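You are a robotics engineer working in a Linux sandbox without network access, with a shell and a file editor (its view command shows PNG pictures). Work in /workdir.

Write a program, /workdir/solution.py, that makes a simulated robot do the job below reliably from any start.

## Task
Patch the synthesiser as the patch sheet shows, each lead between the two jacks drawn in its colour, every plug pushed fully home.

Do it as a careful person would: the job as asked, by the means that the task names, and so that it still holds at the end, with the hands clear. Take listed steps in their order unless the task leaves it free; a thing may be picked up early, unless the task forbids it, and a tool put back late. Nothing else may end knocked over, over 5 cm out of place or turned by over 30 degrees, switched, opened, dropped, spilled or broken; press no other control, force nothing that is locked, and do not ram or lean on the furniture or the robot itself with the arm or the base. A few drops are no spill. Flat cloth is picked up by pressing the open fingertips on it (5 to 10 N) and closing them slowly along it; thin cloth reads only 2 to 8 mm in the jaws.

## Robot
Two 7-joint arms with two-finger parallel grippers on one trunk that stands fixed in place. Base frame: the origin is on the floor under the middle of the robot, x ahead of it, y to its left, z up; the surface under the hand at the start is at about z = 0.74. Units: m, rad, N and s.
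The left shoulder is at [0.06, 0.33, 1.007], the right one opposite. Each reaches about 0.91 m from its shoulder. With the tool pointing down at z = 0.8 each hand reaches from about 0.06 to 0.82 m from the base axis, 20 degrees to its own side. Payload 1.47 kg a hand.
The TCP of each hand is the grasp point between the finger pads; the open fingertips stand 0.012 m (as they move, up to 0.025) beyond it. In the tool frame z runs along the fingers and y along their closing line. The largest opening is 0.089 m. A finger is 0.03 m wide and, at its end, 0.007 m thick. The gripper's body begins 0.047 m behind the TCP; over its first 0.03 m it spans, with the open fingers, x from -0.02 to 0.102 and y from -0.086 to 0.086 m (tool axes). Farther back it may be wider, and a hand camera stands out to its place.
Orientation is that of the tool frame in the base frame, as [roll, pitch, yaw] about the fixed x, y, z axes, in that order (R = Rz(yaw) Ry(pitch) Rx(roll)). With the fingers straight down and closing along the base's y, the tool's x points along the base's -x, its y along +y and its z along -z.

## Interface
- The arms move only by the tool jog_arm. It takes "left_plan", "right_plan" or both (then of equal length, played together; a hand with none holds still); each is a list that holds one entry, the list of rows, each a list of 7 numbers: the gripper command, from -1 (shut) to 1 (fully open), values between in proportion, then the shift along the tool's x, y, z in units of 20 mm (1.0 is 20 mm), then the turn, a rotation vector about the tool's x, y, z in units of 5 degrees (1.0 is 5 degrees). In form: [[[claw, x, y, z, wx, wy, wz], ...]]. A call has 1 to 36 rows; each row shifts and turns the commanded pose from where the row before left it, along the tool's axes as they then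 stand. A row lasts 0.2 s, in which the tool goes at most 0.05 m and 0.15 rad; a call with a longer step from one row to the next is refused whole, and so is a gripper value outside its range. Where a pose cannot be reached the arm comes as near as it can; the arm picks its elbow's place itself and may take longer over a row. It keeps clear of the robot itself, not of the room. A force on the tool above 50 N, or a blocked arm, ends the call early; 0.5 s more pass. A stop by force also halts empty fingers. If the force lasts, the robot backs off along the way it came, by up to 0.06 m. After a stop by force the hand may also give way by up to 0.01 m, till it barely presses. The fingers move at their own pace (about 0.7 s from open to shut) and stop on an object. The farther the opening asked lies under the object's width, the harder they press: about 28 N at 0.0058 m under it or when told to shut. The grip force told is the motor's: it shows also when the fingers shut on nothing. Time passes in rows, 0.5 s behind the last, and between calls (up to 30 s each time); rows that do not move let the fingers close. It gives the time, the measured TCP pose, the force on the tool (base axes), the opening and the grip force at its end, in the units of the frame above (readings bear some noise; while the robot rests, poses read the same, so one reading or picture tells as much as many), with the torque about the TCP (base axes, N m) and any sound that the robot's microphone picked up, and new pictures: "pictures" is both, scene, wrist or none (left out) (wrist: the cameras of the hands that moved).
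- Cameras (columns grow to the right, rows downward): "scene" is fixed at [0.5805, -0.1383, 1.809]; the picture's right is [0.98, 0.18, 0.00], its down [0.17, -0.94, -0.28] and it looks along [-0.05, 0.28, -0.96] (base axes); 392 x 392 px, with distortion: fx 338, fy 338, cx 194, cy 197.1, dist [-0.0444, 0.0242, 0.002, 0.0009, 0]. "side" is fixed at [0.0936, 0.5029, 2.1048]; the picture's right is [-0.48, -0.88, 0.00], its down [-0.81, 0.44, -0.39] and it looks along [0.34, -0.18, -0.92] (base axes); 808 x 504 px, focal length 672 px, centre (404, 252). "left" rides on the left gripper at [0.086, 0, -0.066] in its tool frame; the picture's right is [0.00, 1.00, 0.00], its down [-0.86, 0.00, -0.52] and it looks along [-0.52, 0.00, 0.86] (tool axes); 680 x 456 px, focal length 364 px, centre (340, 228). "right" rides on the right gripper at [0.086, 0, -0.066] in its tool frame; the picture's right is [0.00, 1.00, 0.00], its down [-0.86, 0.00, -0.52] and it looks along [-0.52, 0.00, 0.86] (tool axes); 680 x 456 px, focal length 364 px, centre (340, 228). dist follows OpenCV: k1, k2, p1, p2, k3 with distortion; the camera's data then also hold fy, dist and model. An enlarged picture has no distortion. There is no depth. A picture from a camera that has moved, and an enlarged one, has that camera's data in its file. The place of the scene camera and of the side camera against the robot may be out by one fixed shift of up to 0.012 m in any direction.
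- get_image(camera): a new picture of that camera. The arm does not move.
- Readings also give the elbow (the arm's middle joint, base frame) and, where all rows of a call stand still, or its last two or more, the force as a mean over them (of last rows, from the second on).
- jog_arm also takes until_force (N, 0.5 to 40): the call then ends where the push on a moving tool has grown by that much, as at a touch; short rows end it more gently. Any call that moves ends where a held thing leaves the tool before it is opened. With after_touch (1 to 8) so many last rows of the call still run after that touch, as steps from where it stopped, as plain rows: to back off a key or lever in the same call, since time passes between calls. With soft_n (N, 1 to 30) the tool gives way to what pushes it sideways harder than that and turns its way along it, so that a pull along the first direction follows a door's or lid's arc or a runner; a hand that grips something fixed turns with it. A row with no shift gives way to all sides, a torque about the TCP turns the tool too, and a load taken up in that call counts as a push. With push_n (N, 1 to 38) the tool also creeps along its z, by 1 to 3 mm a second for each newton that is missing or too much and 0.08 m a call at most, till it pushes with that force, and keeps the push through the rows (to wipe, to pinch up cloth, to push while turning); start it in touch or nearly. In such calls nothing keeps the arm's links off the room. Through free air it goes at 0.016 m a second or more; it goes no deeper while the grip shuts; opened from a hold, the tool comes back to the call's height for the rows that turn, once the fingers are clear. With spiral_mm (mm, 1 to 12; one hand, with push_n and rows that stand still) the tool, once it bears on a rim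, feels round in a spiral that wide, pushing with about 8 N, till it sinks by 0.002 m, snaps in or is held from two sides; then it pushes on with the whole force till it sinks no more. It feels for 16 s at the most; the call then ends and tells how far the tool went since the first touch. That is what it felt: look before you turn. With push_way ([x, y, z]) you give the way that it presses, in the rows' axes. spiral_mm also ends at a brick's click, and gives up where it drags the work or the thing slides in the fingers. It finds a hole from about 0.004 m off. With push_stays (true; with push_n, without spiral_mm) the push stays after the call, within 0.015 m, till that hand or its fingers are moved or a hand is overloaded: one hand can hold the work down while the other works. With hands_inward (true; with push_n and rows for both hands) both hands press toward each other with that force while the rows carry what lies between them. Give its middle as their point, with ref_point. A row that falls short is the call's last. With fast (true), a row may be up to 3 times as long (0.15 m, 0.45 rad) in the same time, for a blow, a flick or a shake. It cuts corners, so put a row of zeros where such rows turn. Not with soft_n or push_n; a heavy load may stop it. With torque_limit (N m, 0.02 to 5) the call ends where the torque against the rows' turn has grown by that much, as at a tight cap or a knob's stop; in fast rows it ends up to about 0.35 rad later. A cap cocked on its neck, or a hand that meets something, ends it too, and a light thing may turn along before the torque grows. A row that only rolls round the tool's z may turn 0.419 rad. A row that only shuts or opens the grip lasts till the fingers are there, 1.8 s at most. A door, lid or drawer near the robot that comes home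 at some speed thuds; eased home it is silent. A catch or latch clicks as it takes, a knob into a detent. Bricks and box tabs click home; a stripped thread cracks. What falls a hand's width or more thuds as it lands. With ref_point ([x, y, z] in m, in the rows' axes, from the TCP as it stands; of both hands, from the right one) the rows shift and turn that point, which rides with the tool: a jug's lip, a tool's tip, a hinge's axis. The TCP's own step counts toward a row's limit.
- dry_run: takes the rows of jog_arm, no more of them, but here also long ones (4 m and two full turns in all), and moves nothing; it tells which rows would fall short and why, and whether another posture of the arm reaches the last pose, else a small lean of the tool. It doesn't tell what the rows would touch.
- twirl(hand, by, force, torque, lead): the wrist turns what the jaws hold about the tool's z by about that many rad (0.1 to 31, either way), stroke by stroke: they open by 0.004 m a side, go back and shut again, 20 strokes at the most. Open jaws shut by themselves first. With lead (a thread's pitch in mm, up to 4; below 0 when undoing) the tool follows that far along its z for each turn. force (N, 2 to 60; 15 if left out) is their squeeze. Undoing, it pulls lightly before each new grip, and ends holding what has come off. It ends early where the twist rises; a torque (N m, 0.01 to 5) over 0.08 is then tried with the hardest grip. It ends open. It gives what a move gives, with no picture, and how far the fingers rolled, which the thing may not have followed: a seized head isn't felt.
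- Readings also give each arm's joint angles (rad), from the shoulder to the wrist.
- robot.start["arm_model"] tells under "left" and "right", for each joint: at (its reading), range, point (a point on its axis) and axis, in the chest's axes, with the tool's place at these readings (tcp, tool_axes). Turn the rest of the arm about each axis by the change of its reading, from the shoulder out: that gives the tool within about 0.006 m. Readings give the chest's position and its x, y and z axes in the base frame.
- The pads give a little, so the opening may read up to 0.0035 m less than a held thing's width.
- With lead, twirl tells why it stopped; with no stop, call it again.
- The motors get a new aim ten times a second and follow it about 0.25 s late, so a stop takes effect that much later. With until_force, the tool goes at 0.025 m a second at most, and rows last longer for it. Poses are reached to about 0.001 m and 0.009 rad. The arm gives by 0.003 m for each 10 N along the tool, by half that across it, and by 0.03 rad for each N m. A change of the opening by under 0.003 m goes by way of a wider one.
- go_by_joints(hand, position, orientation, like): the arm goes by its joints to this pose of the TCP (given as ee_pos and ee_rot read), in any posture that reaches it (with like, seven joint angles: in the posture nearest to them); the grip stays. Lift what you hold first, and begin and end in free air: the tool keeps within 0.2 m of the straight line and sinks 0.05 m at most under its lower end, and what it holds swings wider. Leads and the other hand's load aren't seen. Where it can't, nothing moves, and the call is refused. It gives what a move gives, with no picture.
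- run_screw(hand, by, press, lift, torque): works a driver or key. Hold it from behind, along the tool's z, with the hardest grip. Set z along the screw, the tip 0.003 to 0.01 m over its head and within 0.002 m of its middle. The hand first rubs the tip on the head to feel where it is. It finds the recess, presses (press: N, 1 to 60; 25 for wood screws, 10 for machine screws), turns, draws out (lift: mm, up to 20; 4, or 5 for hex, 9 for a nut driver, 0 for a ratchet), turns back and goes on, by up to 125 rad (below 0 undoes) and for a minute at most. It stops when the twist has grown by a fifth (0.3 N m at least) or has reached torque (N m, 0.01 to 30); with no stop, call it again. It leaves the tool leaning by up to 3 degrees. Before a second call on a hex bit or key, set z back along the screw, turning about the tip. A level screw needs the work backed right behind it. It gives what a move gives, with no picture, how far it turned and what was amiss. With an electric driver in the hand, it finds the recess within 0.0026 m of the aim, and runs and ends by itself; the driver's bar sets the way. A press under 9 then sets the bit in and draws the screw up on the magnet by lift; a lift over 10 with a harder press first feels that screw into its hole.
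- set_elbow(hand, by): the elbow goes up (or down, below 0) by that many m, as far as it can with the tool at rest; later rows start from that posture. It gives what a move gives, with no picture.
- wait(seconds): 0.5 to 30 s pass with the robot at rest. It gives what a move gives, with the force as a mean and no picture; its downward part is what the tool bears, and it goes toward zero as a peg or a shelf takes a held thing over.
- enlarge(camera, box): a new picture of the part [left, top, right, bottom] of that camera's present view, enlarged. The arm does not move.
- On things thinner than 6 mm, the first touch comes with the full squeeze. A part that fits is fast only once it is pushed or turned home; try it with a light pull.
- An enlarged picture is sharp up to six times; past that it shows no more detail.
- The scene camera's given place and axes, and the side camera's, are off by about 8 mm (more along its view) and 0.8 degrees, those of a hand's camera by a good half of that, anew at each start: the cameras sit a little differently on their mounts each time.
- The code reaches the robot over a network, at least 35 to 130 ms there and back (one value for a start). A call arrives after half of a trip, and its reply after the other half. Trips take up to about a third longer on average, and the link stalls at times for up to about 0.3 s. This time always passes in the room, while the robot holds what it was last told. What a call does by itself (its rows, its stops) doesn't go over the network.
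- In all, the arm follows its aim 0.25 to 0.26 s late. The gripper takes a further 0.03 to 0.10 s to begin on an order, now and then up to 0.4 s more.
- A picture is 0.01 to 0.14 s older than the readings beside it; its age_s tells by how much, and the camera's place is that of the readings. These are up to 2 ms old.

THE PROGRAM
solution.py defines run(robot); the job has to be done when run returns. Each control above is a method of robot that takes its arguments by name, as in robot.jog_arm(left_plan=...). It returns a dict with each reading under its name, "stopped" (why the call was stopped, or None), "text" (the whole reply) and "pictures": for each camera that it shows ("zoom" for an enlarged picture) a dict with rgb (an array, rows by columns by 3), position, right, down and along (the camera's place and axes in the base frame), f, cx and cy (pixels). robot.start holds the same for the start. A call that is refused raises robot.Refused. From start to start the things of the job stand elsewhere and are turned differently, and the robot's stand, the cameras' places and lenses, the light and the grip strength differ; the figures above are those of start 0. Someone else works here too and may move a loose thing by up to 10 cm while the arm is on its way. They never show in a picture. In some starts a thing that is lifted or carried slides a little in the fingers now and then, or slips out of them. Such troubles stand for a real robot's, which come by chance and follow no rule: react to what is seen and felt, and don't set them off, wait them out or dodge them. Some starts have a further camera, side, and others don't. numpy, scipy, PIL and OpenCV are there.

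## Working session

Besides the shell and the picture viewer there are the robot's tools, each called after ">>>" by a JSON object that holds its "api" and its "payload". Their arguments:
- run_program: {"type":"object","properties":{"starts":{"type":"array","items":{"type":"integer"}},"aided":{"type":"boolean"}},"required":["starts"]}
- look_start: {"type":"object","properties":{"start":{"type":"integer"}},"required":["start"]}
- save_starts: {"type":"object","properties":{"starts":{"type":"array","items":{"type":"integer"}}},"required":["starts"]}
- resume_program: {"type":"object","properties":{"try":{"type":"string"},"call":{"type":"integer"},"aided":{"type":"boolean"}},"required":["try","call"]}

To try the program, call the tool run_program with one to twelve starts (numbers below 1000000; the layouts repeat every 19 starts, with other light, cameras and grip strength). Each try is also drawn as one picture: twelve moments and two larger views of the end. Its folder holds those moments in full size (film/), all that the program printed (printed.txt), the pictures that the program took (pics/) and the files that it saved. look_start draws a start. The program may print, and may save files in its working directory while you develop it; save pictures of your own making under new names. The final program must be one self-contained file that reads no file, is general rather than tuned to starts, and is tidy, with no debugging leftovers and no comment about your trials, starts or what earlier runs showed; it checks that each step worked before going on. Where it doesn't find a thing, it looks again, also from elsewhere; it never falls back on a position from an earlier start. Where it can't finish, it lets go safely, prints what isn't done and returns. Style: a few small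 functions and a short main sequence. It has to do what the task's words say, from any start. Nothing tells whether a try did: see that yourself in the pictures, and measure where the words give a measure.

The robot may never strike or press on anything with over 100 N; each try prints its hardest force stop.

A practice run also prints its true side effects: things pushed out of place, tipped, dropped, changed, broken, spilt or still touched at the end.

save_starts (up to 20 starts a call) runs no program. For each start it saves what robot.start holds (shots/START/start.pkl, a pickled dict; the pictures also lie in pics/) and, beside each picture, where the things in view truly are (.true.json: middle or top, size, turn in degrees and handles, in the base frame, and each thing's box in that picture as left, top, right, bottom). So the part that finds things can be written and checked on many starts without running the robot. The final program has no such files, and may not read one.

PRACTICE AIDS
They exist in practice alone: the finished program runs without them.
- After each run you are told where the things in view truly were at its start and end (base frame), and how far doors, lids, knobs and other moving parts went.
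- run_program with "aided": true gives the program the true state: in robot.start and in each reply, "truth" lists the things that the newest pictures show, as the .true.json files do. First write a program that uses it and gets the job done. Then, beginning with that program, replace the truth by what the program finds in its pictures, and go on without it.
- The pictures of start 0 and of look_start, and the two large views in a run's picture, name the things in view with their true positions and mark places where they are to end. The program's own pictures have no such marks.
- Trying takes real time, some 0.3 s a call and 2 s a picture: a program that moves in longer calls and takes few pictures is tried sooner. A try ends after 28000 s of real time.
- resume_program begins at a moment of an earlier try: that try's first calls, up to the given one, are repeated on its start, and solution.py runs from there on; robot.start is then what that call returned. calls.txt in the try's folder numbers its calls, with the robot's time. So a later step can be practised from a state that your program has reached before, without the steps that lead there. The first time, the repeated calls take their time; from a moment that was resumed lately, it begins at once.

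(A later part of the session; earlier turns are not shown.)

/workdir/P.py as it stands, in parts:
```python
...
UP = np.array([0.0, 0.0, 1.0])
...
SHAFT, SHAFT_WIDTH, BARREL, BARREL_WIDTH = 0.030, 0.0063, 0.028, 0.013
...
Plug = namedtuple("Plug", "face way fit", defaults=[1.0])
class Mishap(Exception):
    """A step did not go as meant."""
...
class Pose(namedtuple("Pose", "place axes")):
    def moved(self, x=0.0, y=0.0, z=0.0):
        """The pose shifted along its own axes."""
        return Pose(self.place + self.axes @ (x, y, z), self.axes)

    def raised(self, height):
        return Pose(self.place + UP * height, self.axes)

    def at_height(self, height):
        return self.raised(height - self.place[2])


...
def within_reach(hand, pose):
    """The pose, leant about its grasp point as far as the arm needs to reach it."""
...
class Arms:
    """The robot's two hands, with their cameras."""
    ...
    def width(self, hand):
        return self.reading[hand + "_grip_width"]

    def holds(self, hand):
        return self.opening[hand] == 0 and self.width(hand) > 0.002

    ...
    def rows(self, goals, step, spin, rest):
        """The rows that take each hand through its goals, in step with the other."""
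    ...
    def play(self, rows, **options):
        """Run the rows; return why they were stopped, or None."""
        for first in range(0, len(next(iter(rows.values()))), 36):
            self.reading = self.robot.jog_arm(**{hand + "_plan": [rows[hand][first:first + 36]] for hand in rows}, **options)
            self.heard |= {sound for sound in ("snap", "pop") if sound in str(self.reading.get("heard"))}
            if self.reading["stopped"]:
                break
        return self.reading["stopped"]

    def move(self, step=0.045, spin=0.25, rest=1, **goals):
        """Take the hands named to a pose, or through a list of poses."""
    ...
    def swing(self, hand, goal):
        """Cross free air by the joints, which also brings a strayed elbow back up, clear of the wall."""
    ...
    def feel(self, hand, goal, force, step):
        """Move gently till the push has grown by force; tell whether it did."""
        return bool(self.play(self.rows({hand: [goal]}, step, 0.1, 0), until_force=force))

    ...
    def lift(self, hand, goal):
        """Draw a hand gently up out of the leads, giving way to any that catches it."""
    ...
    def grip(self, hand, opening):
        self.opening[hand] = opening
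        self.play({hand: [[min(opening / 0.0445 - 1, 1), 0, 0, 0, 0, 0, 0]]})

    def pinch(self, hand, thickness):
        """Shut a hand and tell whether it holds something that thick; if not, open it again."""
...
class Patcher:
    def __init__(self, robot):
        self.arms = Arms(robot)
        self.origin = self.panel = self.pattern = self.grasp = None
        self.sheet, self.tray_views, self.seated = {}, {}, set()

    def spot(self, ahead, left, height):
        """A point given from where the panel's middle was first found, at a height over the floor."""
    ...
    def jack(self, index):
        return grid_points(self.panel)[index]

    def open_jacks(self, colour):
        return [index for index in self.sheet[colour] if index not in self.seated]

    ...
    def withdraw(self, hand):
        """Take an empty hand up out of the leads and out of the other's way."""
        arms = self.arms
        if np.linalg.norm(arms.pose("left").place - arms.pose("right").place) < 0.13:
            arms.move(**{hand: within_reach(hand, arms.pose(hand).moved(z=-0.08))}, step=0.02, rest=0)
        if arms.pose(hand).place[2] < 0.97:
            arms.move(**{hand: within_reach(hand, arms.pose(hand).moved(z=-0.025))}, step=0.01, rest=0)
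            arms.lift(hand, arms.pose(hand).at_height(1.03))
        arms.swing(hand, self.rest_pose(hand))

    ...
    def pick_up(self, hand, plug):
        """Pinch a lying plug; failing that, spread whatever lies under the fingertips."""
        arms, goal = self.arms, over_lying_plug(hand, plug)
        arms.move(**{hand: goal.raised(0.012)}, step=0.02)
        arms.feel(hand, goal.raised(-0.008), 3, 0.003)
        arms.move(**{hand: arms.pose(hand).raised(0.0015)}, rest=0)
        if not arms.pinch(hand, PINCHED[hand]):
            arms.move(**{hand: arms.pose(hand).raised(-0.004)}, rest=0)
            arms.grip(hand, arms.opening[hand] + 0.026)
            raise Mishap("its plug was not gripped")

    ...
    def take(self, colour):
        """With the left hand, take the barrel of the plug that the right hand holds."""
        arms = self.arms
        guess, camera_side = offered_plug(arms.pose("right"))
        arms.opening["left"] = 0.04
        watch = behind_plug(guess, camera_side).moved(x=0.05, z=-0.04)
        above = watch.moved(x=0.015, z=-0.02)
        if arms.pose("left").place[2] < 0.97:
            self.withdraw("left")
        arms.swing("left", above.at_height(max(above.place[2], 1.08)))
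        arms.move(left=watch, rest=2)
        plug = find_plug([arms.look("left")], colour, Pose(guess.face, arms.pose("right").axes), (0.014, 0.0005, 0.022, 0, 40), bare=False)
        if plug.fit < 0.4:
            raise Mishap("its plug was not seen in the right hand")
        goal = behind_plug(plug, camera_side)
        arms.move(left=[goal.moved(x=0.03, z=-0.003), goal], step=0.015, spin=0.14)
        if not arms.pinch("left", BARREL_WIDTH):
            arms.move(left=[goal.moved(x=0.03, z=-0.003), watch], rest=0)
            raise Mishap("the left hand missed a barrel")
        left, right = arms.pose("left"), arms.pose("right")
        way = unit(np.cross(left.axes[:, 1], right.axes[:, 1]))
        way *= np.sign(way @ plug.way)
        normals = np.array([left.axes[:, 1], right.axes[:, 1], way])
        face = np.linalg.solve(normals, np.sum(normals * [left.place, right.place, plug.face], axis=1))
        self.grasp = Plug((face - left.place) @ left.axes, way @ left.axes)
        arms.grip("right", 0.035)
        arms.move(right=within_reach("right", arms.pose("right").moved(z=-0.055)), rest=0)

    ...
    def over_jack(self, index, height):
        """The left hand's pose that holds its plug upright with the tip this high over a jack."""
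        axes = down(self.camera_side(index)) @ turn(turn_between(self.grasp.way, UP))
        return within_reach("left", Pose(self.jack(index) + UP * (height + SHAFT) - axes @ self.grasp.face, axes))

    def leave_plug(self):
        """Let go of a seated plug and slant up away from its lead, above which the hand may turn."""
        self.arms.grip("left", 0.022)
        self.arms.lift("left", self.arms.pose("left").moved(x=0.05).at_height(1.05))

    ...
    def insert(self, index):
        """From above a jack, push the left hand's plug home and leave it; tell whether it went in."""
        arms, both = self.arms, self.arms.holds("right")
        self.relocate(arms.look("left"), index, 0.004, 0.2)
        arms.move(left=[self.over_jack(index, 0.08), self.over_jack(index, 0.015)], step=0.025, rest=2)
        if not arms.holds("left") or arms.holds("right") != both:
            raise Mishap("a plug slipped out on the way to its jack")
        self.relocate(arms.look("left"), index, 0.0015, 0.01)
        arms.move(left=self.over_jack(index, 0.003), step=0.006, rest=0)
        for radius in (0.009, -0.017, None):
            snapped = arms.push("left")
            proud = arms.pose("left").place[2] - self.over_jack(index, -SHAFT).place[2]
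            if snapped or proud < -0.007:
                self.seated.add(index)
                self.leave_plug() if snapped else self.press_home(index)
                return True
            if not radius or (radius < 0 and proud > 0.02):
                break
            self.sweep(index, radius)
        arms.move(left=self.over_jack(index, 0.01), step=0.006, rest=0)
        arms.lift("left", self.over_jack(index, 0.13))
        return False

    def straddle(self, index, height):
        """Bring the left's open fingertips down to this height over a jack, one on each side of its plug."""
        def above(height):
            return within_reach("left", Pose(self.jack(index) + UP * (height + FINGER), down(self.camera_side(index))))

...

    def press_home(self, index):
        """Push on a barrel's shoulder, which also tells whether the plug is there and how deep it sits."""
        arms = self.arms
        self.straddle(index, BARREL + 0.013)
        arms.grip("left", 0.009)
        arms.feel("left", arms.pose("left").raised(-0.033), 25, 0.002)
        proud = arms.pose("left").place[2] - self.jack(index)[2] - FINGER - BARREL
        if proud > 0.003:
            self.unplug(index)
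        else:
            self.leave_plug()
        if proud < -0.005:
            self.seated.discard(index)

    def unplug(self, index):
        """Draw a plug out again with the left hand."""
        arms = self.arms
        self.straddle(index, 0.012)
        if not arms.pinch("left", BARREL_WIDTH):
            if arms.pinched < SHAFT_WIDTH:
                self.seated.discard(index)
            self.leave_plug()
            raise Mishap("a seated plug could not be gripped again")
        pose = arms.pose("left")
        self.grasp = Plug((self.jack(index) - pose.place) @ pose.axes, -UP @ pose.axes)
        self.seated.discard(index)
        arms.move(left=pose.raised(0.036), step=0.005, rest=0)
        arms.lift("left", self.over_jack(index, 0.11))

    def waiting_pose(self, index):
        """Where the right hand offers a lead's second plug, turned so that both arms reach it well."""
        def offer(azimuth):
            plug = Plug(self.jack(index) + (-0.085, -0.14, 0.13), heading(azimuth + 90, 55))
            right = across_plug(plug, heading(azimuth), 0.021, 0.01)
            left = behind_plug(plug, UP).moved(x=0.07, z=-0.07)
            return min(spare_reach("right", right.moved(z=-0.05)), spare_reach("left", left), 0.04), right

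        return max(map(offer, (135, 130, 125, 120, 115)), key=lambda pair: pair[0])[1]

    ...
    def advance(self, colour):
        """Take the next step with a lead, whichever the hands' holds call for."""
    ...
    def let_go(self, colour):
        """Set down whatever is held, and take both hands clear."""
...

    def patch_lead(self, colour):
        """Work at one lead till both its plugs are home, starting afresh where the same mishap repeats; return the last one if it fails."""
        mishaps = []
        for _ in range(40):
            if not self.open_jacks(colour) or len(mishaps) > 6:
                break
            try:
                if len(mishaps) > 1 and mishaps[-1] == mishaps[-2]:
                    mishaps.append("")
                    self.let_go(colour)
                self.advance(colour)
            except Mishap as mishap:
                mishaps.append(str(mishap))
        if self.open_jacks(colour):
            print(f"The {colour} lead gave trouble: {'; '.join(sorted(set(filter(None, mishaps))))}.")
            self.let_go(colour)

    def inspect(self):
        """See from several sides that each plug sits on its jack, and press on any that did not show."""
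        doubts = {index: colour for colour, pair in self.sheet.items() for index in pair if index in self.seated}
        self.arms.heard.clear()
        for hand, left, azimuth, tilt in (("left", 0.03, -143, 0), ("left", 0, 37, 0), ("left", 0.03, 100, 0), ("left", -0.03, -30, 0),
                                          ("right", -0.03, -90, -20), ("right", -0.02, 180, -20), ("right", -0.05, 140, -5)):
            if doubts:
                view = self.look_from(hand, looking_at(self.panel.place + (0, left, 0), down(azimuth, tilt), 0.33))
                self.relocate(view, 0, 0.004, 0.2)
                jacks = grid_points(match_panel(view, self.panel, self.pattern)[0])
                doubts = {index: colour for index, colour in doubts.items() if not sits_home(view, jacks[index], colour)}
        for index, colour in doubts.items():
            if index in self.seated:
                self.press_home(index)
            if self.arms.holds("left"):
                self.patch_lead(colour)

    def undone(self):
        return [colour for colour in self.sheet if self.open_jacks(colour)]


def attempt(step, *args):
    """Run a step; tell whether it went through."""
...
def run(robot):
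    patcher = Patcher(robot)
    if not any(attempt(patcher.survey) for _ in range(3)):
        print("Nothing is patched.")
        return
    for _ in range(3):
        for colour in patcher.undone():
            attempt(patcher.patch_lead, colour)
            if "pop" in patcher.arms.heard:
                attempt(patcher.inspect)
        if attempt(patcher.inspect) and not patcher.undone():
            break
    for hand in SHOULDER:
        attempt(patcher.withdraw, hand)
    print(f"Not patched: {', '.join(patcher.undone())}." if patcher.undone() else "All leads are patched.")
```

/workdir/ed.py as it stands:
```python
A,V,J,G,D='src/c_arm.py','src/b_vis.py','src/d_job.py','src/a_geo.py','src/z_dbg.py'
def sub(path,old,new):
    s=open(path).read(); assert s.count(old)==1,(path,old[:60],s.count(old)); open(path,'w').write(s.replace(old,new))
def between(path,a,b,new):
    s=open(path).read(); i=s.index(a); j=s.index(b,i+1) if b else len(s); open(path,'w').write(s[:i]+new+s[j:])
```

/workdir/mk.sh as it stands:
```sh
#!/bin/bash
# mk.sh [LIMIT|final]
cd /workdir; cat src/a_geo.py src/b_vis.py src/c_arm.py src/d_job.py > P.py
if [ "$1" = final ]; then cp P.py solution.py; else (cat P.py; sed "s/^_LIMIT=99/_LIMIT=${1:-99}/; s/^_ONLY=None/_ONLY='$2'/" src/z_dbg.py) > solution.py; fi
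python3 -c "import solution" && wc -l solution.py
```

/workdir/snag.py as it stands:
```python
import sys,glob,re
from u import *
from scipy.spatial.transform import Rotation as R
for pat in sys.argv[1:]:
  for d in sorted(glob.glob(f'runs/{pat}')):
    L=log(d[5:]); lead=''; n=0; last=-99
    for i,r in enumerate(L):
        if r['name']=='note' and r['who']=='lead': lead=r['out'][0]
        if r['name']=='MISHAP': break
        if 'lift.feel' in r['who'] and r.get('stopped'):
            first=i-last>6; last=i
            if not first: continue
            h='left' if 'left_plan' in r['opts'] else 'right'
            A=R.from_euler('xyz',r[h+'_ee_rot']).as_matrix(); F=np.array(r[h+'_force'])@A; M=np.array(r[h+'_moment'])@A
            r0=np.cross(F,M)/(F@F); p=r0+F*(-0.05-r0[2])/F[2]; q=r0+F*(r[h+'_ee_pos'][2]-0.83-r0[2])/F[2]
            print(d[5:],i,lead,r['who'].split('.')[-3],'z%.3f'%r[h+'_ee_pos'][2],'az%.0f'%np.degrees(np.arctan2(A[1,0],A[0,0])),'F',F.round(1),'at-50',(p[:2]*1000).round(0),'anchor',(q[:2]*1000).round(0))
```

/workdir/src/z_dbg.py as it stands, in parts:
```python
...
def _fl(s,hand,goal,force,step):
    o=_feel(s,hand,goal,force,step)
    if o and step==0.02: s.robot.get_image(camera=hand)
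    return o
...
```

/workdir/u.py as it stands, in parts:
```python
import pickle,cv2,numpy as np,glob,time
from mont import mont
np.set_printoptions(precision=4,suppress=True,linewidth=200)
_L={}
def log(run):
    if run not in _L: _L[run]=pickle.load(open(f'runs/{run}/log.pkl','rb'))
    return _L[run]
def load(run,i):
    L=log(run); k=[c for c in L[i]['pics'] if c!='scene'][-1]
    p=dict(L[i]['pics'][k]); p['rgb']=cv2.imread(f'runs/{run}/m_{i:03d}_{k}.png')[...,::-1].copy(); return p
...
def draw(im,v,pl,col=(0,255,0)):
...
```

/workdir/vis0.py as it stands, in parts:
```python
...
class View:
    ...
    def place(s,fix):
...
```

```bash
cd /workdir; python3 sm.py 022 20 | cut -c1-150; python3 snag.py '022*'; python3 lg.py 022_start48 -75 | cut -c1-140 | grep -v "look_from\|withdraw"
```

```text
== 022_start48 S=(0.58,0.15) n=288 t=466 real=16min elbow 0.228@5 leads 2.5 mishaps 0
   210 orange SNAG l z0.864 F[2.1, 1.4, -3.0] M[-0.01, 0.01, -0.01]
   246 again12 SNAG l z0.863 F[2.5, 0.2, -3.5] M[0.03, 0.0, -0.03]
   249 again12 SNAG l z0.951 F[1.2, -2.3, -2.9] M[-0.1, 0.04, -0.03]
   283 again12 press_home.unplug.move: heard: pop
== 022_start5678 S=(0.62,0.10) n=306 t=514 real=17min elbow 0.251@173 leads 3.0 mishaps 0
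   75 green take.swing ERR go_by_joints Refused('it found no way there; nothing moved')
   76 green take.swing.move: left hand out of reach, approached as far as the arm can: row 18 (row 18: the arm is stretched; short by 0.008
   92 green went [ -0.3  -0.1 -35.6] snap
== 022_start24680 S=(0.51,0.15) n=303 t=503 real=16min elbow 0.270@0 leads 3.0 mishaps 0
   136 pink went [ -1.5   0.1 -33.3] snap
   155 pink went [ -0.9   0.5 -35.5] snap
== 022_start777777 S=(0.56,0.09) n=295 t=471 real=16min elbow 0.272@0 leads 2.5 mishaps 0
   285 again13 attempt.press_home.grip: stopped in row 1 (left hand): the held thing left the tool; the commanded pose is now the measured one
   286 again13 attempt.press_home.feel: stopped in row 1 (left hand): the held thing left the tool; the commanded pose is now the measured one
   290 again13 press_home.unplug.move: heard: pop
022_start48 210 orange leave_plug z0.864 az116 F [0.4 2.5 3. ] at-50 [ -3. -37.] anchor [ 7. 32.]
022_start48 246 again12 leave_plug z0.863 az115 F [-0.9  2.4  3.5] at-50 [ 12. -35.] anchor [-10.  21.]
213 leave_plug.lift.feel t=347 r15 L(0.553,0.091,1.050) w21.2
214 leave_plug.lift.move t=348 r4 L(0.517,0.115,1.050) w21.2
215 take.swing t=354 r10 L(0.451,-0.068,1.080) w21.2
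216 take.move t=356 r3 L(0.452,-0.068,1.009) w39.4
218 take PLUG orange fit 0.80 (0.456,-0.075,0.917) way (-0.33,-0.47,-0.82)
219 take.move t=359 r5 L(0.467,-0.058,0.945) w39.4
220 take.pinch.grip t=361 r6 L(0.467,-0.058,0.945) w12.7
221 take.grip t=362 r3 R(0.451,-0.085,0.902) w34.6
222 take.move t=363 r3 R(0.491,-0.125,0.902) w34.6
223 plug_second.move t=367 r12 L(0.614,0.021,0.964) w12.7 R(0.549,-0.276,1.020) w34.6
224 insert note [([0.6144,0.0209,0.79]),[([0.0002,-0.,0.0347]),([-0.0039,-0.,1.]),1.0],[-60]]
226 plug_second.insert.relocate PANEL (-0.5,-1.0,0.0) 0.64
227 plug_second.insert.move t=370 r6 L(0.614,0.021,0.870) w12.7
229 plug_second.insert.relocate PANEL (-1.0,-0.7,0.0) 0.51
230 plug_second.insert.move t=372 r4 L(0.615,0.022,0.858) w12.7
231 plug_second.insert.push t=378 r21 L(0.614,0.020,0.819) w12.7 the left tool went since the first touch: [0.0002, -0.0005, -0.018] | heard
232 insert.leave_plug.grip t=379 r3 L(0.615,0.020,0.820) w22.1
233 leave_plug.lift.feel t=389 r14 L(0.640,-0.023,1.050) w22.1
234 lead note ('again12',)
235 attempt.straddle.grip t=390 r2 L(0.640,-0.023,1.050) w24.1
239 attempt.straddle.relocate PANEL (-0.7,-0.2,0.0) 0.72
240 attempt.straddle.move t=398 r5 L(0.538,0.070,0.890) w24.1
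242 attempt.straddle.relocate PANEL (-1.0,0.0,0.0) 0.66
243 attempt.straddle.move t=400 r4 L(0.538,0.070,0.884) w24.1
244 attempt.straddle.feel t=403 r10 L(0.540,0.070,0.831) w25.2 F(2,1,7)
245 leave_plug.grip t=405 r5 L(0.540,0.070,0.831) w23.6 F(1,-0,8)
246 leave_plug.lift.feel t=407 r10 L(0.535,0.079,0.863) w21.7 F(2,0,-4) TOUCH
248 lift.give_way.feel t=409 r7 L(0.558,0.083,0.879) w21.9
249 leave_plug.lift.feel t=413 r14 L(0.557,0.083,0.951) w21.9 F(1,-2,-3) TOUCH
251 lift.give_way.feel t=415 r6 L(0.556,0.060,0.963) w22.8
252 leave_plug.lift.feel t=419 r5 L(0.555,0.060,1.051) w22.8
253 leave_plug.lift.move t=420 r1 L(0.521,0.116,1.050) w22.8
254 lead note ('again9',)
255 attempt.straddle.grip t=422 r1 L(0.521,0.116,1.050) w24.5
259 attempt.straddle.relocate PANEL (-0.4,-0.1,0.0) 0.77
260 attempt.straddle.move t=427 r4 L(0.537,0.120,0.889) w24.5
262 attempt.straddle.relocate PANEL (0.2,-0.0,0.0) 0.64
263 attempt.straddle.move t=428 r4 L(0.538,0.120,0.885) w24.5
264 attempt.straddle.feel t=431 r12 L(0.538,0.121,0.829) w24.5 F(-2,-1,6)
265 leave_plug.grip t=432 r4 L(0.537,0.121,0.829) w22.2 F(-2,-0,6)
266 leave_plug.lift.feel t=442 r17 L(0.518,0.164,1.048) w22.0
267 lead note ('again12',)
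268 press_home.straddle.grip t=443 r2 L(0.518,0.164,1.048) w23.3
272 press_home.straddle.relocate PANEL (-0.4,-0.3,0.0) 0.71
273 press_home.straddle.move t=448 r4 L(0.538,0.070,0.889) w23.3
275 press_home.straddle.relocate PANEL (-0.6,0.2,0.0) 0.63
276 press_home.straddle.move t=450 r4 L(0.538,0.070,0.884) w23.3
277 press_home.straddle.feel t=451 r5 L(0.538,0.070,0.856) w23.3 F(0,-1,3)
278 attempt.press_home.grip t=452 r3 L(0.539,0.072,0.856) w11.5 F(2,2,2)
279 attempt.press_home.feel t=455 r10 L(0.540,0.072,0.855) w11.2 F(-1,1,4) TOUCH
280 unplug.straddle.grip t=456 r3 L(0.541,0.071,0.854) w24.0
281 unplug.straddle.feel t=458 r7 L(0.539,0.071,0.831) w25.4 F(0,0,5)
282 unplug.pinch.grip t=459 r4 L(0.538,0.070,0.830) w12.7 F(-2,-0,8)
283 press_home.unplug.move t=461 r10 L(0.538,0.070,0.865) w12.7 heard: pop
284 unplug.lift.feel t=466 r14 L(0.538,0.071,0.969) w12.7
```

```bash
cd /workdir; python3 - <<'E'
from ed import *
between(J,'    def press_home(self, index):','    def waiting_pose(self, index):','''    def press_home(self, index):
        """Take hold of a plug again and push on it, which also tells whether it is there at all."""
        arms = self.arms
        self.straddle(index, 0.019)
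        arms.grip("left", 0)
        if arms.width("left") > 0.009:
            arms.feel("left", arms.pose("left").raised(-0.016), 18, 0.002)
        else:
            self.seated.discard(index)
        self.leave_plug()

    def unplug(self, index):
        """Draw a plug out again with the left hand."""
        arms = self.arms
        self.straddle(index, 0.012)
        if not arms.pinch("left", BARREL_WIDTH):
            if arms.pinched < SHAFT_WIDTH:
                self.seated.discard(index)
            self.leave_plug()
            raise Mishap("a seated plug could not be gripped again")
        pose = arms.pose("left")
        self.grasp = Plug((self.jack(index) - pose.place) @ pose.axes, -UP @ pose.axes)
        self.seated.discard(index)
        arms.move(left=pose.raised(0.036), step=0.005, rest=0)
        arms.lift("left", self.over_jack(index, 0.11))

''')
sub(J,'''            if index in self.seated:
                self.press_home(index)
            if self.arms.holds("left"):
                self.patch_lead(colour)
''','''            self.press_home(index)
''')
sub(J,"        for index, colour in doubts.items():\n            self.press_home(index)","        for index in doubts:\n            self.press_home(index)")
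sub(J,'arms.swing("left", above.at_height(max(above.place[2], 1.08)))','arms.swing("left", within_reach("left", above.at_height(max(above.place[2], 1.08))))')
E
./mk.sh 9; python3 - <<'E'
from u import *
import collections
for s in (45,58,101,222,1234):
    L=log(f'021_start{s}'); v=collections.OrderedDict()
    for i,r in enumerate(L):
        if r['name']=='sits_home': v.setdefault(r['args'][0][1],[]).append((r['args'][2],bool(r['out'])))
    print(s,[(k,len(x),sum(not o for _,o in x)) for k,x in v.items()], [c for c,o in list(v.values())[-1] if not o])
E
```

```text
1112 solution.py
45 [(580, 16, 9), (600, 9, 8), (613, 8, 6), (625, 6, 3), (636, 3, 2), (643, 2, 0)] []
58 [(588, 16, 6), (608, 6, 4), (618, 4, 4), (626, 4, 1), (635, 1, 0)] []
101 [(572, 16, 5), (592, 5, 2), (601, 2, 2), (607, 2, 0)] []
222 [(697, 16, 6), (717, 6, 4), (727, 4, 3), (735, 3, 2), (743, 2, 2), (749, 2, 2), (755, 2, 2), (782, 14, 5), (800, 5, 3), (809, 3, 3), (816, 3, 1), (824, 1, 1), (829, 1, 0), (925, 16, 6), (945, 6, 4), (955, 4, 3), (963, 3, 2), (971, 2, 0)] []
1234 [(655, 16, 9), (675, 9, 7), (688, 7, 6), (699, 6, 4), (710, 4, 2), (718, 2, 1), (724, 1, 1), (740, 16, 8), (760, 8, 6), (772, 6, 5), (782, 5, 3), (792, 3, 1), (799, 1, 0)] []
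```

```bash
cd /workdir; python3 - <<'E'
from ed import *
sub(A,'''            self.reading = self.robot.jog_arm(**{hand + "_plan": [rows[hand][first:first + 36]] for hand in rows}, **options)
''','''            try:
                self.reading = self.robot.jog_arm(**{hand + "_plan": [rows[hand][first:first + 36]] for hand in rows}, **options)
            except self.robot.Refused as refusal:
                raise Mishap("a move was refused") from refusal
''')
sub(J,'''            arms.move(**{hand: within_reach(hand, arms.pose(hand).moved(z=-0.025))}, step=0.01, rest=0)
''','''            arms.feel(hand, within_reach(hand, arms.pose(hand).moved(z=-0.025)), 5, 0.01)
''')
sub(J,'''        arms.move(**{hand: goal.raised(0.012)}, step=0.02)
''','''        if arms.feel(hand, goal.raised(0.012), 10, 0.02):
            raise Mishap("something stood in the way of the hand")
''')
between(J,'    def patch_lead(self, colour):','    def inspect(self):','''    def patch_lead(self, colour):
        """Work at one lead till both its plugs are home, starting afresh where the same mishap repeats."""
        mishaps = []
        for _ in range(40):
            if not self.open_jacks(colour) or len(mishaps) > 6 or self.patience <= 0:
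                break
            try:
                if len(mishaps) > 1 and mishaps[-1] == mishaps[-2]:
                    mishaps.append("")
                    self.let_go(colour)
                self.advance(colour)
            except Mishap as mishap:
                mishaps.append(str(mishap))
                self.patience -= 1
        if mishaps and self.open_jacks(colour):
            print(f"The {colour} lead gave trouble: {'; '.join(sorted(set(filter(None, mishaps))))}.")
            self.let_go(colour)

''')
sub(J,'''        self.sheet, self.tray_views, self.seated = {}, {}, set()
''','''        self.sheet, self.tray_views, self.seated = {}, {}, set()
        self.patience = 20
''')
sub(J,'''        if attempt(patcher.inspect) and not patcher.undone():
            break
''','''        if patcher.patience <= 0 or attempt(patcher.inspect) and not patcher.undone():
            break
''')
sub(D,"if o and step==0.02:","if o and step==0.02 and force!=10:")
sub(D,"_MAXM=8","_MAXM=6")
E
./mk.sh 9
```

```text
1118 solution.py
```

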